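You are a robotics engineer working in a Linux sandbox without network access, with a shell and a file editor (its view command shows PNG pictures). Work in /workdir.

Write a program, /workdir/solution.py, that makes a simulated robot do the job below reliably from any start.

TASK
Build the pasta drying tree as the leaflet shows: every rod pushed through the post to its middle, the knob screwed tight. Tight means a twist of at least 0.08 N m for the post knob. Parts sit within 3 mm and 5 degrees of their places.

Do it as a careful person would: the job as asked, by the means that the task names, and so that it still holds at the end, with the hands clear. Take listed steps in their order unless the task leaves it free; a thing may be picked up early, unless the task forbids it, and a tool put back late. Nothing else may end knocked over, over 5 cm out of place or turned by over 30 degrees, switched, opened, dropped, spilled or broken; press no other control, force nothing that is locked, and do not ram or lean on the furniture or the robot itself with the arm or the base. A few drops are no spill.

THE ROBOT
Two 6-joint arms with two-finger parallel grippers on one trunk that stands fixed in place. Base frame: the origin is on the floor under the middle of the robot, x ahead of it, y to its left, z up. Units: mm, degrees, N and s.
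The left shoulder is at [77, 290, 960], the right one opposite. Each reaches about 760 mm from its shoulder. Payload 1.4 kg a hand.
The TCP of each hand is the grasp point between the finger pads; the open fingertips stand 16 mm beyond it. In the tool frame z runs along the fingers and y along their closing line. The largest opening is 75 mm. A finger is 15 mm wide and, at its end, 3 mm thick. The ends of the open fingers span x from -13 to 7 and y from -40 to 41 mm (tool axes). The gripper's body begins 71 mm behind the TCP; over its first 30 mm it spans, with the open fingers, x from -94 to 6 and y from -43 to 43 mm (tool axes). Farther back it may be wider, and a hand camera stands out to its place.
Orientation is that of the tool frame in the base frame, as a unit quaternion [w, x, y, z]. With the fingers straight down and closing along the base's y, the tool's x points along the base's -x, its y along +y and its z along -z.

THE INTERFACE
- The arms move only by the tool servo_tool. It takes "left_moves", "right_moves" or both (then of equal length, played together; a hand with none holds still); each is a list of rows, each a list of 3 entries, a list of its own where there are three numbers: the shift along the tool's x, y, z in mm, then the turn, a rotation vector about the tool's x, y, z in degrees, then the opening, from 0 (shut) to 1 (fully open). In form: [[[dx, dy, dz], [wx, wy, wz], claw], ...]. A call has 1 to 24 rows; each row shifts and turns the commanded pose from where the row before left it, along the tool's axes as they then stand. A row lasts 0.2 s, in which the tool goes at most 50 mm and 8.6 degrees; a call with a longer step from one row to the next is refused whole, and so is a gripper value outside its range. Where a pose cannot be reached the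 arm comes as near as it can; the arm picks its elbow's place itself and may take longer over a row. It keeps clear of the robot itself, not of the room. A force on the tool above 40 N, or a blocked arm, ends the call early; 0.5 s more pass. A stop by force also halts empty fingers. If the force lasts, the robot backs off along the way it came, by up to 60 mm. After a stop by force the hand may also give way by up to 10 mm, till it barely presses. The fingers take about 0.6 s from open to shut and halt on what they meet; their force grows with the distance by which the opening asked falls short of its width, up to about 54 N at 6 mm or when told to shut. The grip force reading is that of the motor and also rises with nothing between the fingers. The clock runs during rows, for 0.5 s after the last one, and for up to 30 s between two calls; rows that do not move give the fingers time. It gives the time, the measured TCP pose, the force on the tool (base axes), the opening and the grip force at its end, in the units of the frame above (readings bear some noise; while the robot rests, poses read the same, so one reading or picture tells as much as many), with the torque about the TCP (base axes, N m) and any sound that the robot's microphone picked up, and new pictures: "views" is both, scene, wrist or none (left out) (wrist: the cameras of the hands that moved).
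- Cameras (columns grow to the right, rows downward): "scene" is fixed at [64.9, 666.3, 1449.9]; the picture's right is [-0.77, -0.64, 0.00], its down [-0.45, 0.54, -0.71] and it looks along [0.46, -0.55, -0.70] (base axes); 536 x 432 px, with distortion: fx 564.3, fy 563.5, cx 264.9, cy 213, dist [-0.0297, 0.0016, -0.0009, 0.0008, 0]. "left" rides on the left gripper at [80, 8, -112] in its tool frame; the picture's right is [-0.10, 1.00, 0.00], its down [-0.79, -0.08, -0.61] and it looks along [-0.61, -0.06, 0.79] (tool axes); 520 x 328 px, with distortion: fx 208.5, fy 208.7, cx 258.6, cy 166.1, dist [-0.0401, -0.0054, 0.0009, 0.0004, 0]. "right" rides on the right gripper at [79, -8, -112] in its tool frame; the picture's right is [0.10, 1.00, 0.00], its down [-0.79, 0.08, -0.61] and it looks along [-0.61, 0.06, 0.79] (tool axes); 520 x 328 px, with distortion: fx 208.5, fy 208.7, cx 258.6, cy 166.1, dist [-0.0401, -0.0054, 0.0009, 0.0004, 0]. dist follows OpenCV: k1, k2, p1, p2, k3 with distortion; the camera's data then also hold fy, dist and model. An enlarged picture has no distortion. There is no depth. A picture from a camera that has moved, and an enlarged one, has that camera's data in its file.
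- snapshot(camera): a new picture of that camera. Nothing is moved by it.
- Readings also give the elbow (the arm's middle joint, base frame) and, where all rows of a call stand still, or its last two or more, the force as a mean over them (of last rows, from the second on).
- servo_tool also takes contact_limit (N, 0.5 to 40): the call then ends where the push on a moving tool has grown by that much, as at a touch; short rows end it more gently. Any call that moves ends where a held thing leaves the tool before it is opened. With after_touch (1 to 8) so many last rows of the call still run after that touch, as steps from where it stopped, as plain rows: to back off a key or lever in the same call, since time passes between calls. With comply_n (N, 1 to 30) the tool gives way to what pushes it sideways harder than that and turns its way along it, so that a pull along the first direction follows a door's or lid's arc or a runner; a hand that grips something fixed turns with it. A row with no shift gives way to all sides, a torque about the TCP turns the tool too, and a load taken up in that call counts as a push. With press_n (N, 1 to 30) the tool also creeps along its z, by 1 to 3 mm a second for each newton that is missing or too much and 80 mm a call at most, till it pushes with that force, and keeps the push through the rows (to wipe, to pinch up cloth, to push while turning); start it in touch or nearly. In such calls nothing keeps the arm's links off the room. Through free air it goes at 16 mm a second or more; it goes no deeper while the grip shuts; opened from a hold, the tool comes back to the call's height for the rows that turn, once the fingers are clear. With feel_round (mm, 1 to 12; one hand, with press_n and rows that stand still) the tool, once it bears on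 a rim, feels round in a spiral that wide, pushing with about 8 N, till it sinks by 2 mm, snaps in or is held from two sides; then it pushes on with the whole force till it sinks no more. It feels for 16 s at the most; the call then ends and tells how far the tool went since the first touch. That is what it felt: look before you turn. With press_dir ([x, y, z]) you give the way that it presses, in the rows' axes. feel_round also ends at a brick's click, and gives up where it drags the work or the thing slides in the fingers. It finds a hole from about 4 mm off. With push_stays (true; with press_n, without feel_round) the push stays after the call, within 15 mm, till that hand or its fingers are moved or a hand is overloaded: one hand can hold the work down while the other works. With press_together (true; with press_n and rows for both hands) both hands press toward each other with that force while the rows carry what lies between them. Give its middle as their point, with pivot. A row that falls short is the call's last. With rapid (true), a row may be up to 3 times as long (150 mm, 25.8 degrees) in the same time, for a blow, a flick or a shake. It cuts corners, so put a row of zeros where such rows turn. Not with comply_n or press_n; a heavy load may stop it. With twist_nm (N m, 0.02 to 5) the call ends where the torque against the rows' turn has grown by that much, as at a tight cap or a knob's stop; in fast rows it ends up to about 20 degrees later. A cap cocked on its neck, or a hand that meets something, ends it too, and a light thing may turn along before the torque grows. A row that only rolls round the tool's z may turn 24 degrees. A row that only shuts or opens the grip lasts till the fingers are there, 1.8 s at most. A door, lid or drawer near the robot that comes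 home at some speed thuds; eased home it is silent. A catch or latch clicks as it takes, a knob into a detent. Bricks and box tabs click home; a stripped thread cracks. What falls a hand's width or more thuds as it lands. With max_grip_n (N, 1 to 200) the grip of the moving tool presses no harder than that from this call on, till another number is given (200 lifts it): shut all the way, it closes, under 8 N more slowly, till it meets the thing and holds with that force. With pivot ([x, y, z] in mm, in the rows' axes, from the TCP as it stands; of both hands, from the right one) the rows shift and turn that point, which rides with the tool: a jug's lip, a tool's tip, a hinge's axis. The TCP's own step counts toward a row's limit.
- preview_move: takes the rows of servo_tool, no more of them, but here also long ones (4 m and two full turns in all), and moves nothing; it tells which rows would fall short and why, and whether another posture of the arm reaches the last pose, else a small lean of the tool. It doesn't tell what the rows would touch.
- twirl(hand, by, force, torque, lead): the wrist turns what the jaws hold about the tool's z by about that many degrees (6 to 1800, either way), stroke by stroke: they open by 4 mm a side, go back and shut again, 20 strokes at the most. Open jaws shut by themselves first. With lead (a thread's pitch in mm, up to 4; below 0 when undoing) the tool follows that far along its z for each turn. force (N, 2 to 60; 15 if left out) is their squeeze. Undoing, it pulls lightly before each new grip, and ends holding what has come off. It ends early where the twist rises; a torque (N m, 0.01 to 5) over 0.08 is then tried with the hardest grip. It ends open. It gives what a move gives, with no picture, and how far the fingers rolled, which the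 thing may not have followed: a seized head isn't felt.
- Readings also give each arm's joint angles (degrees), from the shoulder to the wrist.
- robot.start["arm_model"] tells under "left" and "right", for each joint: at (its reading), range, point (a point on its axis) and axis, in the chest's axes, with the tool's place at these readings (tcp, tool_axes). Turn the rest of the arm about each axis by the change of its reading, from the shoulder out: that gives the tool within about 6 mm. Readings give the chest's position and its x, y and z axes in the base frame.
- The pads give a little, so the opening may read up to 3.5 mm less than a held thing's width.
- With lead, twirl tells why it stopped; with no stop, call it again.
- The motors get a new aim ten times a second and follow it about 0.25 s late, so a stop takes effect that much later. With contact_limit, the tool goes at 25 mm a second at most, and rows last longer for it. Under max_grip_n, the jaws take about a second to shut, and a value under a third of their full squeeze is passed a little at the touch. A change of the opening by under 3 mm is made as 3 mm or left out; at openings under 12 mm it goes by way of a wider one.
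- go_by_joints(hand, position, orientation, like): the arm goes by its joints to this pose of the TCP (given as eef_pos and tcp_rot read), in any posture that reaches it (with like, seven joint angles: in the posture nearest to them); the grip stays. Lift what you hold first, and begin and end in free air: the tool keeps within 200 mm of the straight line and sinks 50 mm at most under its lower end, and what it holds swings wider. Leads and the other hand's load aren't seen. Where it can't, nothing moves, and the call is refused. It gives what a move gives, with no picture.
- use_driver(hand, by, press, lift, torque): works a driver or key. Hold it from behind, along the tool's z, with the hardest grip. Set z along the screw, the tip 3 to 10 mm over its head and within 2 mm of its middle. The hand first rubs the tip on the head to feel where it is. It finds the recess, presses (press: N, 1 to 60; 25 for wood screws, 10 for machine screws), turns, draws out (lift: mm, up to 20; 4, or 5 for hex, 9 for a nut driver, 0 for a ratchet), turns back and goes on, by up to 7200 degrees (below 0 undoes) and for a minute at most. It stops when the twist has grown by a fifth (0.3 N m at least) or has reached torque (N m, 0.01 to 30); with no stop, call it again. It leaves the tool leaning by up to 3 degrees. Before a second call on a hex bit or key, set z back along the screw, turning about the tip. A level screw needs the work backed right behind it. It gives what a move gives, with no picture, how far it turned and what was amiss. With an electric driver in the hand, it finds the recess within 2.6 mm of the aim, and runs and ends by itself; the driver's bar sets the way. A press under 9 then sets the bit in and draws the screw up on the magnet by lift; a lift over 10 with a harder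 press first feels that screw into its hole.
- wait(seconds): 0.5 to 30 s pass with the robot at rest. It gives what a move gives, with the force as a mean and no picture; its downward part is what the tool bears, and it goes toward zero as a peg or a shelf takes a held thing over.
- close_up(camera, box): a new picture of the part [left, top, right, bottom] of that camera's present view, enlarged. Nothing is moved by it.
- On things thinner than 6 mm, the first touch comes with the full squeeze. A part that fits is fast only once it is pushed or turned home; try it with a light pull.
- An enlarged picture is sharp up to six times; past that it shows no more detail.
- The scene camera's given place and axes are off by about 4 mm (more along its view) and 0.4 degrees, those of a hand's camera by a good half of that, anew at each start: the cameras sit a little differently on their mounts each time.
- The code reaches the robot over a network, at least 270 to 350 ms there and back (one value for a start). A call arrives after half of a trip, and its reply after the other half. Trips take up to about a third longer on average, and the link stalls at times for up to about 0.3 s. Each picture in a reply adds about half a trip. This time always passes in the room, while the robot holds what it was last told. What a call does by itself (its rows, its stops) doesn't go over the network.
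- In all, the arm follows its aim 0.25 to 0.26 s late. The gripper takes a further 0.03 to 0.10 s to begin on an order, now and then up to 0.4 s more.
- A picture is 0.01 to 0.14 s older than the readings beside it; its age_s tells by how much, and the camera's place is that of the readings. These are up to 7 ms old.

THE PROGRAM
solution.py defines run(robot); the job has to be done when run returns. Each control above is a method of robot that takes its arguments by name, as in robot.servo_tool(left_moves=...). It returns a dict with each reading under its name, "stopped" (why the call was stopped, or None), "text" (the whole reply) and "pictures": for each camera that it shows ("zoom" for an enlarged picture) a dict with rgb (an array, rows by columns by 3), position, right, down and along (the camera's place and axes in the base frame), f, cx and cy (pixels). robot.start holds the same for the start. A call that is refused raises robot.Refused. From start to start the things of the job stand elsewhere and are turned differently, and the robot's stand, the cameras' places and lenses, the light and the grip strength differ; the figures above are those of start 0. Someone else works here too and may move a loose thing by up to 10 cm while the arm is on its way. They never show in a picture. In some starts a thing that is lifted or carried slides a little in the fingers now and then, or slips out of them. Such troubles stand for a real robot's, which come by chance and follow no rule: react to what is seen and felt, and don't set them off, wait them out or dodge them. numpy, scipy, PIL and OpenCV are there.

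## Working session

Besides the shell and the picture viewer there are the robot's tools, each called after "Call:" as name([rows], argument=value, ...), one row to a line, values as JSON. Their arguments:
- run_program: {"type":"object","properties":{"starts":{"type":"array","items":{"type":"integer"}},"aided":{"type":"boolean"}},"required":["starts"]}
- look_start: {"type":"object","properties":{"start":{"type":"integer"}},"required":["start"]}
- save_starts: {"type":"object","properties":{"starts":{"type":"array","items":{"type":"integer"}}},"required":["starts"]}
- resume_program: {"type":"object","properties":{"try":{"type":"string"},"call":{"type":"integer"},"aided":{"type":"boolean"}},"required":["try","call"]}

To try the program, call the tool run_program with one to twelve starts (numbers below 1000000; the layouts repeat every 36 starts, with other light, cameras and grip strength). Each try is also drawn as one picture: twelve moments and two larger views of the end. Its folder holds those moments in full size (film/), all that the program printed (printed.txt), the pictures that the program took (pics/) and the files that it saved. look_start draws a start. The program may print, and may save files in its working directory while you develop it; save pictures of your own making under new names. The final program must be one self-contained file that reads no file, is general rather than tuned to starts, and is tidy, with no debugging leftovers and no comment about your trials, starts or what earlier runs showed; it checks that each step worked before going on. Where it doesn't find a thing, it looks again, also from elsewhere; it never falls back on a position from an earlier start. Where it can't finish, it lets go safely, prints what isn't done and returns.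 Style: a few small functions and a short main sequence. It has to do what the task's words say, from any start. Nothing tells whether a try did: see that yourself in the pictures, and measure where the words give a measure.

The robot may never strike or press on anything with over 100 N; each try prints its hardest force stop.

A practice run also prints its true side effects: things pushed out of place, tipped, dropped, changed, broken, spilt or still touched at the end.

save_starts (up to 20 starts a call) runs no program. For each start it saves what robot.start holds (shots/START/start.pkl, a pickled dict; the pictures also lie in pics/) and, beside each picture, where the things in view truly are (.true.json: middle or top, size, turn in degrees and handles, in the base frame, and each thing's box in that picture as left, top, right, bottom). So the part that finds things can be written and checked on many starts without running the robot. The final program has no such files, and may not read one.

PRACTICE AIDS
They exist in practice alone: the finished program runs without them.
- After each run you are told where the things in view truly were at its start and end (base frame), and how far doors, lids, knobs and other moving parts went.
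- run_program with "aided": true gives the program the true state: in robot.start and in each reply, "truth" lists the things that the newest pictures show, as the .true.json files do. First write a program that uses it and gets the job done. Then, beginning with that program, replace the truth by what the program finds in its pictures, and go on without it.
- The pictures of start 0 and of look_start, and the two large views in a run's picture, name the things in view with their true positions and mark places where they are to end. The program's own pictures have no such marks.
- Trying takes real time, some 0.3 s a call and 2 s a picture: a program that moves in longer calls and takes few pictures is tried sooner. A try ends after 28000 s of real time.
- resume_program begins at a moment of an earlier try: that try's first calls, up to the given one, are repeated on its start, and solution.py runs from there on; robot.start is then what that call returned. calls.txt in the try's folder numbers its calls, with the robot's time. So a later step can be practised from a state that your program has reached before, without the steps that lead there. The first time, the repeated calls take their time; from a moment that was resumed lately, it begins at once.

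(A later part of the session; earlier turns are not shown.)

```bash
cd /workdir; sed -n 1,300p src/m7_steps.py
```

```text
# ---------------------------------------------------------------- the feet and the post

CROSS_GRASPS = FOOT["grasps"][:4]       # those from which the hand's camera sees the notch
POST_GRASPS = POST["grasps"][:90]       # those from which it sees the tenon


def choose_site(cell):
    """Picks the place for the lower foot to which the feet and the post are easiest to bring."""
    def way_to(part, grasps, place):
        return prospect(cell, part, uses_of(cell, part, grasps, goals_over(cell, part, place)))

    def ease(site):
        with supposing(cross, None):
            merits = [way_to(lower, lower.grasps, site)]
        with supposing(lower, site):
            merits.append(way_to(cross, CROSS_GRASPS, site @ turn(Z, 90)))
            with supposing(cross, site @ turn(Z, 90)):
                merit = way_to(post, post_grasps, lifted(site, 12))
        ease.last = merit, merits #dev
        return merit + np.minimum(merits, 15).sum() / 3 - abs(site[1, 3]) / 25

    lower, cross, post, (x, y) = cell.lower, cell.cross, cell.post, cell.board[:2, 3]
    sites = [shift(np.clip(400, x - 70, x - 5), np.clip(left, y - 30, y + 140), BOARD_Z + 12) @ turn(Z, yaw)
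             for left, yaw in grid((0, 45), range(-84, 90, 12))]
    with supposing(cell.knob, None):
        with supposing(lower, None), supposing(cross, None):
            post_grasps = pickable(cell, post, POST_GRASPS, cell.arms)
        cell.site = max(sites, key=ease)
        log('site', untwist(cell.site), ease(cell.site), np.round(ease.last[0]), np.round(ease.last[1])) #dev


def lay_lower_foot(cell):
    lower, site = cell.lower, cell.site
    if gap(carried(cell.knob.pose, cell.knob.balls), round_the_tree(cell)) < 8:
        set_aside(cell, cell.knob, round_the_tree(cell))
    if gap(carried(cell.cross.pose, cell.cross.balls), carried(site, lower.balls)) < 16:
        set_aside(cell, cell.cross, carried(site, lower.balls))
    for _ in range(3):
        astray = [untwist(inv(pose) @ lower.pose) * [1, 1, 1, 1, 1, 2] for pose in alike(cell, lower, site)]
        if not lower.on and norm(astray, axis=1).min() < 18:
            return
        put_down(cell, lower, fetch(cell, lower, lower.grasps, goals_over(cell, lower, site))[0])
    raise Trouble("the lower foot does not stay in its place")


def mount_cross_foot(cell):
    lay_lower_foot(cell)
    cell.feet.put(slot_in(cell, cell.cross, CROSS_GRASPS, cell.lower, turn(Z, 90), -12, 24, play=12))
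    cell.parts[:2] = [cell.feet]


def stand_post(cell):
    cell.post.put(slot_in(cell, cell.post, POST_GRASPS, cell.feet, shift(0, 0, 12) @ turn(Z, 90), -TENON, TENON))
    cell.feet.put(cell.feet.pose, cell.post)


# ---------------------------------------------------------------- turning the tree

PITCH = 42      # of a hand at the top of the post


def on_axis(cell, height, azimuth):
    return hand_pose(apply(cell.post.pose, [0, 0, height]), azimuth, PITCH)


def see_tree(cell, views, *more, turns=()):
    """Measures the post together with its top rods, which show how it is turned."""
    post, rods = cell.post, sorted((rod for rod in cell.rods if rod.on is cell.post), key=lambda rod: rod.lies[2, 3])
    before = post.pose
    observe(cell, views, post, *rods[-2:], *more, guesses=[{post: before @ turn(Z, a)} for a in turns])
    return wrap(heading(post.pose[:3, 0]) - heading(before[:3, 0]))


def reach_top(cell, height, sweeps, opening):
    """Puts open fingers round the top of the tree; gives the arm, its azimuth and how far it can swing from there."""
    def merit(arm, azimuth, sweep):
        poses = [backed(on_axis(cell, height, azimuth + a), d) for a, d in grid((0, sweep, sweep / 2), (0, CLEAR))]
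        return cell.merit(arm, poses, cell.things(cell.post, cell.knob), opening)

    options = [(merit(*option), *option) for option in itertools.product(cell.arms, range(-100, 101, 5), sweeps)]
    worth, arm, azimuth, sweep = max(options, key=lambda option: (min(option[0], 6), abs(option[3]), option[0]))
    log('reach_top', arm.name, azimuth, sweep, round(worth, 1)) #dev
    if worth < 0:
        raise Trouble("the top of the post is out of reach")
    cell.park(arm.partner)
    arm.opening = opening
    cell.travel(arm, backed(on_axis(cell, height, azimuth), CLEAR))
    see_tree(cell, [arm.look()])
    arm.glide(on_axis(cell, height, azimuth), step=6)
    arm.settle(on_axis(cell, height, azimuth), 1.5)
    return arm, azimuth, sweep


def turn_tree(cell, angle):
    post = cell.post
    while abs(angle) > 1:
        arm, azimuth, sweep = reach_top(cell, POST_TOP - 9, [angle, angle / 2, angle / 3], post.opening)
        arm.set_fingers(0, max_grip_n=30)
        arm.glide(on_axis(cell, POST_TOP - 9, azimuth + sweep), step=12)
        post.lies, angle = post.lies @ turn(Z, sweep), angle - sweep
        arm.set_fingers(post.opening)
        arm.glide(backed(arm.tool, CLEAR))
        see_tree(cell, [arm.look()], turns=-np.sign(sweep) * np.array([6, 12]))


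# ---------------------------------------------------------------- the rods

LEAN = 3        # how far the post gives way in its socket
THREADED = 36   # how deep a rod goes before it is gripped anew


def leaned(pose, way, angle):
    """The post tipped over the rim of its shoulder and, past its play there, over the ends of the feet."""
    rim, toe = (frame(pose[:3, 3], way, Z) @ shift(*edge) for edge in ((POST_R, 0, 0), (90, 0, -24)))
    return toe @ turn(Y, max(0, angle - LEAN)) @ inv(toe) @ rim @ turn(Y, min(angle, LEAN)) @ inv(rim) @ pose


def yielding(post, upright, way):
    """Guesses at where the post is when it is pushed that way."""
    poses = [leaned(upright, way, angle) for angle in np.arange(0, 11, LEAN / 2)]
    return [{post: pose} for pose in poses + [shift(slid * way) @ poses[2] for slid in (9, 18, 27)]]


@contextlib.contextmanager
def pushing(post):
    """Lets the post count as free to tip for a while; gives its upright pose."""
    upright, post.pushed = post.pose, True
    try:
        yield upright
    finally:
        post.lies, post.pushed = frame([*post.pose[:2, 3], upright[2, 3]], post.pose[:3, 0], Z), False


def set_upright(arm, post, upright):
    """Takes the post back by the rod that the hand holds."""
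    tipped, post.lies = post.lies, upright
    arm.glide(upright @ inv(tipped) @ arm.wanted, step=2)


def rod_goals(bore):
    first = THREADED - POST_R - ROD_END
    return [[bore @ turn(X, end) @ shift(0, 0, z) @ turn(Z, roll) for z in (first, first - 65, first - 130)]
            for end, roll in grid((0, 180), (-70, -60, -50, -40, 40, 50, 60, 70))]


def choose_rod(cell, hole):
    """A rod, and the turn of the tree, that suit this hole."""
    def urgency(rod):       # the growing tree will overhang the rods near it
        return 10 * ramp(-norm((rod.pose - standing)[:2, 3]), -260, -170)

    post, standing = cell.post, cell.post.lies
    rods = [arm.holds for arm in cell.arms if arm.holds in cell.rods]
    loose = sorted((rod for rod in cell.rods if rod.on is None), key=lambda rod: (
        not pickable(cell, rod, rod.grasps, cell.arms), norm((rod.pose - standing)[:2, 3])))
    rods = rods or [rod for side in (1, -1) for rod in [r for r in loose if side * (r.pose - standing)[1, 3] > 0][:2]]
    options = []
    for angle in [0] if rods[0].on else sorted(range(-84, 91, 6), key=abs):
        post.lies = standing @ turn(Z, angle)
        uses = uses_of(cell, rods[0], rods[0].grasps, rod_goals(post.pose @ hole))
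        options += [(prospect(cell, rod, uses) + urgency(rod) - 5 * (angle != 0) - abs(angle) / 12, angle, rod)
                    for rod in rods]
    post.lies = standing
    log('choose', [(round(o[0]), o[1]) for o in options if o[0] > -20]) #dev
    return max(options, key=lambda option: option[0])[1:]


def watch_hole(cell, arm, grasp, threaded):
    """Takes the other hand's camera to where it sees a threaded rod beside the post."""
    way, sight = level(threaded[:3, 2]), (threaded @ grasp)[:3, 2]
    beyond = level(sight - (sight @ way) * way)
    watch(cell, arm, [backed(threaded, z) @ grasp for z in (0, 65, 130)], ROD["opening"],
          apply(threaded, [0, 0, ROD_END - THREADED - 8]), [.8 * Z + .6 * beyond + k * way for k in (-.2, .3)],
          carried(threaded, chain([0, 0, -200], [0, 0, 285], 12)))


def thread_rod(cell, hole):
    """Brings a rod so far into the hole that it stays there."""
    post = cell.post
    angle, rod = choose_rod(cell, hole)
    if angle:
        turn_tree(cell, angle)
    goal = fetch(cell, rod, rod.grasps, rod_goals(post.pose @ hole))
    joint = Joint(cell, rod, shift(0, 0, ROD_END), post, goal, THREADED)
    arm, way = joint.arm, level(goal[0][:3, 2])
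    dip = turn(joint.mouth[:3, :3].T @ np.cross(Z, way), LEAN)
    cell.travel(arm, backed(joint.tool_at(-22, dip), CLEAR))
    arm.glide(backed(joint.tool_at(30, dip), CLEAR))
    watch_hole(cell, arm, inv(rod.lies), goal[0])
    joint.see()
    arm.way_out = joint.tool_at(-22, dip)
    arm.glide(backed(joint.tool_at(-22, dip), CLEAR), arm.way_out)
    joint.line_up(3, .8, dip)
    with pushing(post) as upright:
        arm.glide(shift(way * (8 - joint.error[2])) @ arm.wanted, step=2)
        joint.see(yielding(post, upright, way)[:4])
        for least, depth in ((1.2, 12), (5, THREADED), (5, THREADED)):
            if least < joint.error[2] < depth - 6:
                post.lies = leaned(upright, way, LEAN)
                with contextlib.suppress(Trouble):
                    arm.glide(joint.tool_at(depth), step=2)
                    joint.see(yielding(post, upright, way))
        if joint.error[2] < 15:
            raise Trouble("the rod does not go into its hole")
        rod.last_hold = arm, inv(rod.lies)
        with contextlib.suppress(Trouble):
            set_upright(arm, post, upright)
    joint.let_go()
    return rod


class Slide:
    """A rod in its hole, the hand that moves it, and the other hand's camera beside them."""

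    def __init__(self, cell, rod, hole):
        self.cell, self.rod, self.post = cell, rod, cell.post
        self.arm, self.first_grasp = rod.last_hold
        self.grasp = shift(0, 0, -130) @ self.first_grasp
        self.bore = frame(hole[:3, 3], rod.lies[:3, 0], hole[:3, 2] * (hole[:3, 2] @ rod.lies[:3, 2]))

    @property
    def offset(self):
        return (inv(self.post.pose @ self.bore) @ self.rod.pose)[2, 3]

    def come_back(self):
        threaded = self.post.pose @ self.bore @ shift(0, 0, THREADED - POST_R - ROD_END)
        self.arm.opening = self.rod.opening
        self.cell.park(self.arm.partner)
        self.cell.travel(self.arm, backed(self.rod.pose @ self.grasp, CLEAR))
        watch_hole(self.cell, self.arm, self.first_grasp, threaded)

    def see(self, guesses=()):
        eye, middle = self.arm.partner, (self.post.pose @ self.bore)[:3, 3]
        views = [self.arm.look(), eye.look(), eye.look(round_about(middle, 50))]
        doubt = observe(self.cell, views, self.post, self.rod, guesses=guesses)[-1, 2]
        log('   offset', round(self.offset, 1), '+- %.2f' % doubt, 'lean', round(np.degrees(self.post.pose[:3, 2] @ level(self.rod.pose[:3, 2])), 1), true_offset(self.rod, self.post)) #dev
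        return doubt

    def stroke(self, upright, held, length):
        """Moves the hand along the rod and tips it as the post gives way; tells whether the rod slid freely."""
        arm, post, height = self.arm, self.post, self.bore[2, 3]
        way = np.sign(length) * level(self.rod.pose[:3, 2])
        lean = min(LEAN, np.degrees((post.pose - upright)[:3, 2] @ way))
        give = min(abs(length), np.radians(LEAN - lean) * height)
        given = leaned(upright, way, lean + np.degrees(give / height))
        tool = given @ self.bore @ shift(0, 0, self.offset) @ held
        tool = shift(way * (give - (tool - arm.wanted)[:3, 3] @ way)) @ tool
        along = np.sign(length) * (given @ self.bore)[:3, 2]
        post.lies = given
        arm.glide(tool, shift(along * (abs(length) - give)) @ tool, step=4)
        self.see(yielding(post, upright, way))
        return ((post.pose - leaned(upright, way, LEAN)) @ self.bore)[:3, 3] @ way < 7

    def push(self):
        """Grips the rod lightly, brings it toward its middle and lets go; sets the tree back if it was taken along."""
        arm, rod, post = self.arm, self.rod, self.post
        arm.glide(rod.pose @ self.grasp, step=10)
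        self.see()
        arm.settle(rod.pose @ self.grasp, 1)
        arm.set_fingers(0, max_grip_n=6)
        held, sign = inv(rod.pose) @ arm.wanted, -np.sign(self.offset)
        rod.put(rod.pose, arm)
        with pushing(post) as upright:
            try:
                for _ in range(14):
                    left = -sign * self.offset
                    if left > 1 and not self.stroke(upright, held, sign * min(40, max(.7 * left, left - 10))):
                        log('   bound') #dev
                        return set_upright(arm, post, upright)
            finally:
                rod.put(post.pose @ self.bore @ shift(0, 0, self.offset), post)
                arm.set_fingers(rod.opening)

    def centre(self):
        for k in range(8):
            doubt = self.see([{self.rod: self.rod.lies @ shift(0, 0, d)} for d in range(-56, 57, 8) if d])
            if abs(self.offset) + doubt < 1.6 + .1 * k:
                return self.arm.glide(backed(self.arm.tool, CLEAR))
            self.push()
        raise Trouble("the rod is not at its middle")


def fit_rod(cell, hole):
    threaded = [rod for rod in cell.rods if rod.on is cell.post and abs((rod.lies - hole)[2, 3]) < 10]
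    slide = Slide(cell, threaded[0] if threaded else thread_rod(cell, hole), hole)
    if threaded:
        slide.come_back()
    slide.centre()


def stray(rod):
    """How far a rod in the post lies off its middle."""
    return rod.lies[:2, 3] @ rod.lies[:2, 2]


def sight_rods(cell, azimuth):
    """Measures the whole tree from two sides; gives how far each rod is off its middle, and the worst doubt."""
    post, views = cell.post, []
    for eye in cell.arms:
```

```bash
cd /workdir; sed -n 300,600p src/m7_steps.py
```

```text
    for eye in cell.arms:
        way = turn(Z, azimuth * eye.side)[:3, 0] + .4 * Z
        watch(cell, eye.partner, [], 0, apply(post.pose, [0, 0, 200]), [way], NOTHING)
        views += [eye.look()] + [eye.look(round_about(apply(post.pose, [0, 0, z]), 45)) for z in (160, 240)]
    doubts = observe(cell, views, post, *cell.rods)[1:, 2]
    for rod in itertools.compress(cell.rods, doubts > .35):
        observe(cell, views, post, rod, guesses=[{rod: backed(rod.lies, d)} for d in (-24, -16, -8, 8, 16, 24)])
    for rod, doubt in zip(cell.rods, doubts): log('   rod at', round(rod.lies[2, 3]), 'stray', round(stray(rod), 1), '+- %.2f' % doubt, true_offset(rod, post)) #dev
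    return np.array([stray(rod) for rod in cell.rods]), doubts.max()


def crept_rods(cell, limit):
    """The rods that are more than so far off their middles; a finding has to be borne out from other sides."""
    rounds = []
    for azimuth in (135, 112, 158):
        strays, doubt = sight_rods(cell, azimuth)
        rounds.append(strays)
        if doubt < .35 and np.abs(strays).max() < limit and len(rounds) == 1:
            break
        if len(rounds) == 2 and np.ptp(rounds, axis=0).max() < 1:
            break
    for rod, measured in zip(cell.rods, np.median(rounds, 0)):
        rod.lies = backed(rod.lies, stray(rod) - measured)
    return [rod for rod in cell.rods if abs(stray(rod)) > limit]


def end_grasp(cell, rod):
    """The best plan for taking a rod in the post by one of its ends."""
    plans, obstacles = [], cell.things(rod)
    for end, pitch, roll, spin in grid((1, -1), range(0, 121, 15), (0, 180), (0, -25, 25, -50, 50)):
        from_above = hand_pose(apply(rod.pose, [0, 0, 126 * end]), heading(-end * rod.pose[:3, 2]), pitch, roll)
        grasp = turn(Z, spin) @ inv(rod.pose) @ from_above
        for arm in cell.arms:
            merit = cell.merit(arm, [backed(rod.pose @ grasp, d) for d in (0, CLEAR)], obstacles, rod.opening)
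            plans.append(Plan(merit * (1 - abs(spin) / 80), arm, grasp))
    return best_of(plan for plan in plans if plan.merit > 0)


def trim_rod(cell, rod):
    """Moves a rod that has crept back to its middle; turns the tree first where no hand reaches its ends."""
    def serves(angle):
        with supposing(post, post.pose @ turn(Z, angle)):
            return end_grasp(cell, rod).merit > 3

    post, error = cell.post, stray(rod)
    turn_tree(cell, next(filter(serves, sorted(range(-80, 81, 20), key=abs)), 0))
    plan = end_grasp(cell, rod)
    if plan.merit <= 0:
        raise Trouble("the rod's ends are out of reach")
    arm = plan.arm
    log('trim', round(rod.lies[2, 3]), round(error, 1), arm.name, round(plan.merit, 1), untwist(rod.pose @ plan.grasp)) #dev
    cell.park(arm.partner)
    arm.opening = rod.opening
    cell.travel(arm, backed(rod.pose @ plan.grasp, CLEAR))
    for distance in (24, 0):
        observe(cell, [arm.look()], post, rod)
        arm.glide(backed(rod.pose @ plan.grasp, distance), step=6)
    arm.settle(rod.pose @ plan.grasp, 1)
    arm.set_fingers(0, max_grip_n=6)
    move, start = shift((np.sign(error) / 2 - error) * rod.pose[:3, 2]), arm.tool
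    arm.glide(move @ arm.wanted, step=1)
    arm.settle(move @ start, .7)
    log('   moved', (arm.tool - start)[:3, 3] @ rod.pose[:3, :3]) #dev
    rod.lies = backed(rod.lies, stray(rod))
    arm.set_fingers(rod.opening)
    arm.glide(backed(arm.tool, CLEAR))


def true_rods(cell, limit):
    """Sees to it that no rod is more than so far off its middle."""
    for _ in range(4):
        crept = crept_rods(cell, limit)
        if not crept:
            return
        for rod in crept:
            trim_rod(cell, rod)
    raise Trouble("the rods do not stay at their middles")


# ---------------------------------------------------------------- the knob

STUD = 12       # how far it stands out of the post


def set_knob(cell):
    knob, post = cell.knob, cell.post
    top = shift(apply(post.pose, [0, 0, POST_TOP]))
    goals = [[top @ shift(0, 0, z) @ turn(Z, azimuth + a) for z, a in ((0, 0), (STUD + 24, 0), (5, -40))]
             for azimuth in range(-60, 91, 10)]
    goal = fetch(cell, knob, knob.grasps[:1], goals)
    goal[0] = post.pose @ shift(0, 0, POST_TOP) @ turn(Z, heading((inv(post.pose) @ goal[0])[:3, 0]))
    joint = Joint(cell, knob, turn(X, 180), post, goal, STUD)
    arm = joint.arm
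    cell.travel(arm, joint.tool_at(-22))
    joint.station_eye([level((turn(Z, a) @ arm.tool)[:3, 2]) for a in (70, -70)])
    joint.see()
    joint.line_up(2, .7)
    for drop in (8 - joint.error[2], 4, 4):
        if joint.error[2] < 4.5:
            arm.glide(lifted(arm.wanted, -drop), step=2)
            joint.see()
    if joint.error[2] < 3:
        raise Trouble("the knob missed the stud")
    arm.press = knob.lies[:3, 3], -1.5 * Z
    with contextlib.suppress(Trouble):
        arm.glide(joint.tool_at(joint.error[2] + 1, turn(Z, 40)), step=20)
    arm.press = None
    joint.let_go()
    arm.glide(backed(arm.tool, CLEAR))


class Swing:
    """A hand that swings to and fro round the knob. Looks keep it on the axis, for rocking the post shifts the rods."""

    def __init__(self, cell):
        self.cell, self.knob, height = cell, cell.knob, cell.knob.lies[2, 3] + 24
        self.arm, azimuth, self.sweep = reach_top(cell, height, (-75, -60, -45, -30), self.knob.opening)
        self.ends = [self.arm.ik(on_axis(cell, height, azimuth + a)) for a in (0, self.sweep)]
        self.errors = [np.inf, np.inf]

    def go(self, share, press=0):
        self.arm.press = np.zeros(3), -press * Z
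        self.arm.glide(between(*map(self.arm.fk, self.ends), share), step=24)
        self.arm.press = None

    def mend(self, end):
        """Corrects the end at which the open hand stands; tells how far the tree has turned."""
        arm, knob = self.arm, self.knob
        views = [arm.look(), arm.look(round_about(knob.pose[:3, 3], 45))]
        angle = see_tree(self.cell, views, knob, turns=range(end * self.sweep, 0, 15))
        error = apply(knob.pose, [0, 0, 24 - .5 * end]) - arm.tool[:3, 3]
        self.errors[end] = norm(error)
        self.ends[end] = arm.ik(shift(error * (1 if norm(error) > 2.5 else .5)) @ arm.fk(self.ends[end]))
        log('   knob', end, round(knob.lies[2, 3] - POST_TOP, 2), 'error', error, 'tree turned', round(angle, 1)) #dev
        return angle

    def grip(self):
        """Swings with open fingers until both ends are true, then grips the knob."""
        for k in range(8):
            self.arm.confirm()
            self.go(0)
            self.mend(0)
            if max(self.errors) < 2 + .3 * k:
                return self.arm.set_fingers(0, max_grip_n=25)
            self.go(1)
            self.mend(1)
        raise Trouble("the hand does not stay on the knob")

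    def let_go(self):
        """Opens the fingers at the end of a stroke; tells how far the tree was taken along."""
        self.arm.set_fingers(self.knob.width + 13)
        return self.mend(1)

    def leave(self):
        self.arm.set_fingers(self.knob.opening)
        self.arm.glide(backed(self.arm.tool, CLEAR))


def knob_gap(cell):
    return cell.knob.lies[2, 3] - POST_TOP


def run_knob_down(cell):
    """Screws the knob on until it is all but down."""
    if cell.knob.on is not cell.post:
        set_knob(cell)
    swing = Swing(cell)
    for _ in range(int(360 * (knob_gap(cell) + 1) / -swing.sweep)):
        swing.grip()
        swing.go(1)
        if swing.let_go() < -7 or knob_gap(cell) < 1.7:
            return swing.leave()
    raise Trouble("the knob does not go down")


def tighten_knob(cell):
    """Turns the knob until it drags the whole tree round, even while the hand bears down on it."""
    swing, press = Swing(cell), 0
    for _ in range(int(360 * (knob_gap(cell) + 1.5) / -swing.sweep)):
        swing.grip()
        for share in np.linspace(0, 1, swing.sweep // -15 + 1)[1:]:
            swing.go(share, press)
            if see_tree(cell, [swing.arm.look()], turns=(-8, -16)) < -7:
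                log('   dragged', press) #dev
                if press and knob_gap(cell) < 2.5:
                    return swing.leave()
                press = 5
        swing.let_go()
    raise Trouble("the knob does not get tight")


# ---------------------------------------------------------------- the job

STEPS = [("find the parts", survey), ("choose the site", choose_site), ("lay the lower foot", lay_lower_foot),
         ("mount the cross foot", mount_cross_foot), ("stand the post", stand_post),
         *[(f"fit rod {k + 1}", functools.partial(fit_rod, hole=hole)) for k, hole in enumerate(HOLES)],
         ("centre the rods", functools.partial(true_rods, limit=1.9)), ("screw the knob on", run_knob_down),
         ("centre the rods again", functools.partial(true_rods, limit=1.7)), ("tighten the knob", tighten_knob),
         ("check the rods", functools.partial(true_rods, limit=2.3))]


def back_off(cell, arm):
    """Takes a hand out of where it may touch something, and notes if it has lost its load."""
    arm.press = None
    if arm.holds and not gripping(arm):
        arm.holds.put(None)
    if arm.holds:
        if arm.way_out is not None:
            arm.glide(arm.way_out, step=4)
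        return
    if arm.opening == 0:
        arm.set_fingers(min(FULL_OPEN, arm.width + 19))
    if cell.clearance(arm, arm.q, cell.things())[0] < 15:
        arm.glide(backed(arm.tool, CLEAR), step=8)


def find_tree(cell, views):
    """Finds the tree anew by its feet."""
    feet, post = cell.feet, cell.post
    before, stands = feet.pose, inv(feet.lies)
    find(cell, [feet], views)
    angle = wrap(heading(feet.pose[:3, 0]) - heading(before[:3, 0]), 90)
    standing = shift((feet.pose - before)[:3, 3] * [1, 1, 0]) @ before @ turn(Z, angle)
    post.put(standing @ stands)
    feet.put(standing, post)


def recover(cell, trouble):
    """Takes both hands out of harm's way, and looks for whatever has gone astray."""
    for arm in cell.arms:
        with contextlib.suppress(Trouble, cell.robot.Refused):
            back_off(cell, arm)
    if cell.site is None:
        return
    views = [arm.look() for arm in cell.arms]
    if isinstance(trouble, Missing):
        part = trouble.part
        if cell.feet.on is part:
            find_tree(cell, views)
        elif part.on is None:
            part.put(None)
        elif part.misses > 1 and isinstance(part.on, Part):
            find(cell, [part], views)
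    find(cell, [part for part in cell.parts if part.lies is None], views)


def attempt(cell, step):
    """Tries a step several times, and tells whether it worked."""
    trouble = None
    for _ in range(8):
        try:
            if trouble:
                recover(cell, trouble)
            step(cell)
            return True
        except (Trouble, cell.robot.Refused) as error:
            trouble = error
            print(trouble)
            log('TROUBLE', trouble, where()) #dev
    return False


def withdraw(cell):
    """Lays down whatever is still held and takes the hands clear."""
    for arm in cell.arms:
        with contextlib.suppress(Trouble, cell.robot.Refused):
            if arm.holds:
                set_aside(cell, arm.holds, NOTHING)
            cell.park(arm)


def run(robot):
    cell = Cell(robot)
    steps = list(STEPS)
    while steps and attempt(cell, steps[0][1]):
        steps.pop(0)
    withdraw(cell)
    print("Not done: " + ", ".join(name for name, _ in steps) if steps else "The tree is built.")
```

```bash
cd /workdir; cat src/m3_arm.py; cat dev/harness.py; cat dev/mk.sh
```

```text
# ---------------------------------------------------------------- the arms

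JOINT_RANGE = np.array([(-146, 95), (-86, 116), (16, 173), (-86, 86), (4, 176), (-116, 116)])
DEAD_BAND = np.array([.3, .9, .55, .5, .4, .45])           # how far friction lets a joint trail
STIFFNESS = np.array([80, 80, 80, 10, 10, 10]) * np.radians(1)     # of the joints, in N m a degree
FLANGE = shift(166.3, 0, -44) @ turn(Y, 90)
FULL_OPEN = 75
CLEAR = 55                                                 # how far a hand backs away from what it has touched


def chain(a, b, radius, end_radius=None):
    """Balls (x, y, z, radius) that fill a rod from a to b."""
    ends = np.array([[*a, radius], [*b, end_radius or radius]], float)
    return np.linspace(*ends, int(norm(ends[0, :3] - ends[1, :3]) / max(6, ends[:, 3].min())) + 2)


def carried(T, balls):
    out = np.einsum("...ij,nj->...ni", T[..., :3, :3], balls[:, :3]) + T[..., None, :3, 3]
    return np.concatenate([out, np.broadcast_to(balls[:, 3:], out.shape[:-1] + (1,))], -1)


def hand_pose(place, azimuth, pitch, roll=0):
    """The tool pointing that way and that far down; at no roll its camera hangs below it."""
    return shift(place) @ turn(Z, azimuth) @ turn(Y, 90 + pitch) @ turn(Z, roll)


UPPER_ARM = chain([0, 0, 60], [0, 0, 264], 42)
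FOREARM = np.vstack([chain([0, 0, 0], [50, 0, 60], 42), chain([70, 0, 60], [245, 0, 60], 36)])
WRIST = np.vstack([chain([0, 0, 0], [74, 0, 50], 38), chain([74, 0, 0], [74, 0, 50], 38)])


def hand_balls(opening, side):
    balls = [chain([-44, 0, -160], [-44, 0, -105], 34), chain([0, 0, -126], [70, 6 * side, -122], 12),
             [[86, 8 * side, -120, 22]]]
    for s in (1, -1):
        y = s * opening / 2
        balls += [chain([-74, 23 * s, -84], [-14, 23 * s, -84], 24),
                  chain([-3, y + 2 * s, 10], [-6, y + 7 * s, -58], 7, 13),
                  chain([-16, y + 4 * s, -12], [-46, y + 7 * s, -48], 9, 14),
                  chain([-30, y + 8 * s, -60], [-84, y + 5 * s, -66], 14)]
    return np.vstack(balls)


class Arm:
    """One arm with its hand and camera. Joint angles and poses are true ones, not as read."""

    def __init__(self, robot, name):
        self.robot, self.name, self.side = robot, name, 1 if name == "left" else -1
        self.base_as_read = shift(60, 300 * self.side, 960)
        self.base = self.usual_base = self.base_as_read     # pictures shift the base to suit the present posture
        self.doubt = 1                                      # of that shift: 1 after a long move, near 0 after a look
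        self.offset = np.zeros(6)
        self.take_reading(robot.start)
        self.rest()
        self.rows, self.opening, self.holds, self.partner = [], FULL_OPEN, None, None
        self.press = None                                   # a point in the tool's frame and the force to exert there
        self.way_out = None                                 # a free pose that it can go straight back to
        picture = robot.start["pictures"][name]
        self.camera = self.camera_as_read = inv(self.as_read) @ camera_pose(picture)
        self.balance = white_balance(picture["rgb"])
        self.wide = View(picture, np.eye(4), self.balance)

    def links(self, q):
        q, s = np.asarray(q, float).T, self.side
        upper = self.base @ turn(Z, -s * q[0]) @ shift(20, 0, 0) @ turn(Y, q[1])
        fore = upper @ shift(0, 0, 264) @ turn(Y, q[2] - 90)
        wrist = fore @ shift(245, 0, 60) @ turn(Y, q[3])
        return upper, fore, wrist, wrist @ shift(74, 0, 0) @ turn(Z, s * (q[4] - 90)) @ turn(X, -s * q[5]) @ FLANGE

    def fk(self, q):
        return self.links(q)[3]

    def ik(self, T):
        """The joint angles for a pose; not a number where it is too far."""
        hand = inv(self.base) @ T @ inv(FLANGE)
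        swing = heading(hand[:3, 3])
        hand = turn(Z, -swing) @ hand
        pitch, yaw, roll = Rotation.from_matrix(hand[:3, :3]).as_euler("YZX", degrees=True)
        x, _, z = hand[:3, 3] - [20, 0, 0] - 74 * turn(Y, pitch)[:3, 0]
        a, b, c = 264, np.hypot(245, 60), np.hypot(x, z)
        if not 30 < c < a + b:
            return np.full(6, np.nan)
        lean = heading([z, x]) - np.degrees(np.arccos((a * a + c * c - b * b) / (2 * a * c)))
        bend = heading([245, 60]) + np.degrees(np.arccos((c * c - a * a - b * b) / (2 * a * b)))
        return np.array([-self.side * swing, lean, bend, wrap(pitch - lean - bend + 90),
                         90 + self.side * yaw, -self.side * roll])

    def slack(self, q):
        """How many degrees the joints are from the ends of their ranges, or how many mm the arm from being straight."""
        read = np.nan_to_num(q, nan=999) - self.offset
        bent = (read[..., 2] - 14) ** 2 / 50
        return np.minimum(np.minimum(read - JOINT_RANGE[:, 0], JOINT_RANGE[:, 1] - read).min(-1), bent)

    def balls(self, q, opening=None, load=np.zeros((0, 4))):
        hand = np.vstack([hand_balls(self.opening if opening is None else opening, self.side), load])
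        return np.concatenate([carried(T, b) for T, b in zip(self.links(q), (UPPER_ARM, FOREARM, WRIST, hand))], -2)

    @property
    def load(self):
        return carried(self.holds.lies, self.holds.balls) if self.holds else np.zeros((0, 4))

    def bulk(self):
        return self.balls(self.q, load=self.load)

    def take_reading(self, reply):
        w, x, y, z = reply[self.name + "_tcp_rot"]
        self.as_read = shift(reply[self.name + "_eef_pos"])
        self.as_read[:3, :3] = Rotation.from_quat([x, y, z, w]).as_matrix()
        self.q_read = self.ik(self.base @ inv(self.base_as_read) @ self.as_read)
        self.width = reply[self.name + "_width"]
        self.force = np.array(reply[self.name + "_wrist_force"]) #dev

    @property
    def q(self):
        return self.q_read + self.offset

    @property
    def tool(self):
        return self.fk(self.q)

    def sag(self, q):
        """How far each joint has to be set off to bear what the hand holds, and to press as it should."""
        loads = [self.press] if self.press else []
        if self.holds:
            loads.append((apply(self.holds.lies, self.holds.balls[:, :3].mean(0)), self.holds.weight * Z))
        tools = self.fk(q + np.eye(7, 6))
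        work = sum((tools @ [*point, 1])[:, :3] @ force for point, force in loads) + np.zeros(7)
        return np.degrees(work[:6] - work[6]) / 1000 / STIFFNESS

    def plan(self, path):
        """Adds rows that lead the joints along a path, each a dead band ahead of where it is wanted."""
        for q in np.asarray(path) - self.offset:
            self.lead = np.clip(self.lead + 6 * (q - self.goal), -DEAD_BAND, DEAD_BAND)
            aim = self.base_as_read @ inv(self.base) @ self.fk(q + self.lead + self.sag(q + self.offset))
            step = untwist(inv(self.aim) @ aim)
            count = int(max(norm(step[:3]) / 48, norm(step[3:]) / 8.3)) + 1
            for left in range(count, 0, -1):
                step = (untwist(inv(self.aim) @ aim) / left).round(4)
                self.rows.append([step[:3].tolist(), step[3:].tolist(), self.opening / FULL_OPEN])
                self.aim = self.aim @ twist(step)
            self.doubt = min(1, self.doubt + np.abs(q - self.goal).max() / 60)
            self.goal = q

    def play(self, path, **options):
        self.plan(path)
        rows, self.rows, self.doubt, fell_short = self.rows, [], max(self.doubt, .3), False
        for first in range(0, len(rows), 24):
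            reply = self.robot.servo_tool(**{self.name + "_moves": rows[first:first + 24]}, **options)
            self.take_reading(reply)
            self.partner.take_reading(reply)
            if reply["stopped"]:
                self.rest()
                self.confirm()
                raise Trouble(f"the {self.name} arm was stopped: {reply['stopped']}")
            fell_short |= "out of reach" in reply["text"]
        if fell_short:
            self.confirm()

    def rest(self):
        self.aim, self.goal, self.lead = self.as_read, self.q_read, np.zeros(6)

    def confirm(self):
        """States the commanded pose outright, for a long chain of steps drifts; failing that, the present pose."""
        for _ in range(2):
            x, y, z, w = Rotation.from_matrix(self.aim[:3, :3]).as_quat()
            try:
                return self.take_reading(self.robot.go_by_joints(
                    hand=self.name, position=self.aim[:3, 3].tolist(), orientation=[w, x, y, z]))
            except self.robot.Refused:
                self.rest()

    @property
    def wanted(self):
        return self.fk(self.goal + self.offset)

    def straight(self, poses, step):
        """Joint angles along straight lines through the poses, so many mm a row."""
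        path = []
        for A, B in zip(poses, poses[1:]):
            move = untwist(inv(A) @ B)
            count = int(max(norm(move[:3]), 4 * norm(move[3:])) / step) + 1
            path += [self.ik(A @ twist(move * (k + 1) / count)) for k in range(count)]
        if self.slack(np.array(path)).min() < -1.5:
            raise Trouble(f"out of the {self.name} arm's reach")

    def glide(self, *poses, step=12, **options):
        path = self.straight([self.wanted, *poses], step)
        self.play(np.vstack([path, path[-1]]), **options)

    def settle(self, pose, tolerance):
        """Makes up for what friction kept the tool short of a pose."""
        for _ in range(3):
            if norm((pose - self.tool)[:3, 3]) > tolerance:
                self.glide(shift((pose - self.tool)[:3, 3] * .8) @ self.wanted)

    def close_in(self, end, run_up):
        """Comes to a pose from a run-up in the joints, so that each stops out of a steady motion."""
        b = self.ik(end)
        out = np.linspace(self.goal + self.offset, b + run_up, 4)[1:]
        self.play(np.vstack([out, np.linspace(b + run_up, b, 6), b]))

    def run_up(self, start, end):
        step = self.ik(start) - self.ik(end)
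        return np.copysign(np.maximum(np.abs(step), 1.2), step)

    def sweep(self, *stations):
        """Goes by the joints through the stations, easing in and out."""
        stations = [self.goal + self.offset, *stations]
        path = []
        for a, b in zip(stations, stations[1:]):
            count = int(np.abs(b - a).max() / 5) + 3
            path += [a + (b - a) * (1 - np.cos(np.pi * (k + 1) / count)) / 2 for k in range(count)]
        self.play(path + [path[-1]])

    def set_fingers(self, opening, **options):
        """Opens or shuts the fingers with the joints at ease, so that none of them jumps."""
        self.goal, self.lead = self.q_read, np.zeros(6)
        self.plan([self.q])
        self.opening = opening
        self.play([self.q] * 2, **options)
        log('  fingers', self.name, opening, self.width) #dev

    def camera_at(self, q_read):
        return self.fk(q_read + self.offset) @ self.camera

    def look(self, at=None):
        """A picture; enlarged to just these points, if any are given."""
        pose = self.camera_at(self.q_read)
        if at is None:
            picture = self.robot.snapshot(camera=self.name)["pictures"][self.name]
        else:
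            picture = self.robot.close_up(camera=self.name, box=self.wide.box(apply(inv(pose), at)))["pictures"]["zoom"]
        view = View(picture, pose, self.balance, picture["f"] / self.wide.focal[0])
        view.arm, view.q_read = self, self.q_read
        return view


# ---------------------------------------------------------------- dev harness
import pickle, time, traceback, os
np.set_printoptions(precision=1, suppress=True, linewidth=220)
cv2.setNumThreads(1)
def log(*a): print('[%d]' % SPY.n, *a, file=open('log.txt', 'a'))
def where(): return ' '.join('%s:%d' % (f.name, f.lineno) for f in traceback.extract_tb(__import__('sys').exc_info()[2])[1:])
def record(*a): pickle.dump(a, open('rec.pkl', 'ab'))
class Spy:
    def __init__(s, robot, n=0):
        global SPY
        SPY = s; s.__dict__.update(r=robot, start=robot.start, first=robot.start, Refused=robot.Refused, n=n, last=robot.start, truth=[], pics=0, t0=time.time())
        s.note(robot.start)
    def note(s, r):
        new = r.get('truth') or []
        if new:
            names = {t['name'] for t in new}
            s.truth = new + [t for t in s.truth if t['name'] not in names]
    def __getattr__(s, name):
        if name.startswith('__'): raise AttributeError(name)
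        def f(**k):
            r = getattr(s.r, name)(**k); s.n += 1; s.note(r)
            for p in r.get('pictures', {}).values(): p['index'] = s.pics; s.pics += 1
            record('call', s.n, name, k, {a: b for a, b in r.items() if a != 'pictures'})
            if 'left_eef_pos' in r:
                s.last = r
                more = [l for l in r['text'].split('\n') if l.strip() and not l.startswith(('left_', 'right_', 'chest', 't:')) and 'joints allow' not in l]
                if more and name == 'servo_tool': log('   said', more)
            return r
        return f
NAMES = dict(post='drilled post', knob='post knob', rod='drying rod', **{'pair of feet': 'cross foot'})
def truth(part):
    T = [t for t in SPY.truth if t['name'] == NAMES.get(part.name, part.name)]
    if not T: return ''
    mid = apply(part.pose, [0, 0, dict(post=140, knob=19).get(part.name, 0)]) if part.known else np.zeros(3)
    t = min(T, key=lambda t: norm((t['centre'] - mid) * ([.05, .05, 1] if isinstance(part.on, Part) else 1)))
    return 'true %s y%d t%d err %s' % (np.array(t['centre'], int), t['yaw'], t['tilt'], (mid - t['centre']).round(0))
def every(cell): return [cell.lower, cell.cross, cell.post, cell.knob] + cell.rods + [cell.feet]
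def snap(cell):
    def ref(o): return None if o is None else o.name if isinstance(o, Arm) else every(cell).index(o)
    arms = [{k: v for k, v in a.__dict__.items() if k not in ('robot', 'wide', 'holds', 'partner')} for a in cell.arms]
    more = {k: v for k, v in cell.__dict__.items() if isinstance(v, (np.ndarray, int, float))}
    more['pushed_'] = cell.post.pushed
    more['holds'] = [p.last_hold and (p.last_hold[0].name, p.last_hold[1]) for p in every(cell)]
    return arms, [(p.lies, ref(p.on), p.askew, p in cell.parts) for p in every(cell)], more
def unsnap(cell, state):
    arms, parts, more = state
    for a, d in zip(cell.arms, arms): a.__dict__.update(d); a.holds = None
    cell.parts = [p for p, s in zip(every(cell), parts) if s[3]]
    for p, (lies, on, p.askew, _) in zip(every(cell), parts):
        p.lies, p.on = lies, None if on is None else getattr(cell, on) if isinstance(on, str) else every(cell)[on]
        if isinstance(on, str): p.on.holds = p
    for p, h in zip(every(cell), more.get('holds', [])): p.last_hold = h and (getattr(cell, h[0]), h[1])
    cell.__dict__.update(more); cell.post.pushed = more.get('pushed_', False)
_look = Arm.look
def look(self, at=None):
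    v = _look(self, at); v.index = SPY.pics - 1; return v
Arm.look = look
_observe = observe
def observe(cell, views, *parts, guesses=()):
    ix = every(cell).index
    record('observe', SPY.n, snap(cell), [(v.index, v.arm.name, v.pose, v.q_read, v.zoom) for v in views], [ix(p) for p in parts], [{ix(p): T for p, T in g.items()} for g in guesses], SPY.truth)
    out = _observe(cell, views, *parts, guesses=guesses)
    log('     ', ' | '.join(p.name[:5] + ' ' + truth(p) for p in parts if truth(p))) if SPY.truth else 0
    return out
def true_offset(rod, post):
    R = [t for t in SPY.truth if t['name'] == 'drying rod']; P = [t for t in SPY.truth if t['name'] == 'drilled post']
    if not R or not P: return ''
    r = min(R, key=lambda t: norm((t['centre'] - rod.pose[:3, 3]) * [.05, .05, 1]))
    axis = P[0]['centre'] + post.pose[:3, 2] * (rod.lies[2, 3] - 140)
    return 'true %.1f' % ((r['centre'] - axis) @ rod.pose[:3, 2])
def noted(views, fit, start, scores):
    txt = []
    for thing, pose in fit.state.items():
        pivot = freedom(thing)[0]
        txt.append('%s %s' % (thing.name[:5], untwist(inv(pivot) @ pose @ inv(start[thing]) @ pivot)))
    log('  obs', ' '.join(txt), ' '.join('%d/%d' % fit.support(k) for k in range(len(fit.pairs))), scores[:16])
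    show('obs', views, fit.things)
def show(name, views, things=(), scale=1, cols=3):
    ims = overlay(views, things, scale)
    h = max(i.shape[0] for i in ims); w = max(i.shape[1] for i in ims); cols = min(cols, len(ims))
    out = np.zeros((h * ((len(ims) + cols - 1) // cols), w * cols, 3), np.uint8)
    for k, im in enumerate(ims): out[k // cols * h:k // cols * h + im.shape[0], k % cols * w:k % cols * w + im.shape[1]] = im
    cv2.imwrite('o%04d_%s.jpg' % (SPY.n, name), out[:, :, ::-1], [1, 88])
def checkpoint(cell, name, **extra):
    pickle.dump((SPY.n, SPY.first, snap(cell), extra), open('ck_%s.pkl' % name, 'wb'))
    log('=== checkpoint', name, 'call', SPY.n, 't', SPY.last['t'], 'real', int(time.time() - SPY.t0), 'cpu', int(time.process_time()))
def restore(robot, path):
    if ' ' in path:
        def miss(p):
            arms = pickle.load(open('/workdir/runs/' + p, 'rb'))[2][0]
            return sum(norm(a['as_read'][:3, 3] - robot.start[a['name'] + '_eef_pos']) for a in arms)
        path = min(path.split(), key=miss); print('resumed', path)
    n, first, state, extra = pickle.load(open('/workdir/runs/' + path, 'rb'))
    spy = Spy(robot, n); spy.__dict__.update(start=first, first=first); cell = Cell(spy); unsnap(cell, state)
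    record('start', first)
    return cell, extra
def fresh(robot):
    record('start', robot.start)
    return Cell(Spy(robot))
def guarded(f):
    def run(robot):
        try: f(robot)
        except Exception: log('CRASH', traceback.format_exc())
    return run
def go(robot, resume=None, last=99):
    cell, x = restore(robot, resume) if resume else (fresh(robot), dict(step=0))
    for k, (name, step) in list(enumerate(STEPS))[x['step']:last + 1]:
        checkpoint(cell, str(k), step=k); log('=== STEP', k, name)
        if not attempt(cell, step):
            log('=== FAILED', name); print('FAILED', name); break
    else:
        checkpoint(cell, str(k + 1), step=k + 1); log('=== DONE')
    withdraw(cell)
#!/bin/bash
# mk.sh 'resume=..., last=...' [experiment.py] : sources + harness -> solution.py
cd /workdir; cat src/m*.py dev/draw.py dev/harness.py > solution.py
if [ -n "$2" ]; then cat dev/$2 >> solution.py; else printf '@guarded\ndef run(robot): go(robot, %s)\n' "$1" >> solution.py; fi
python3 -c "import ast;ast.parse(open('solution.py').read())" && wc -l solution.py
```

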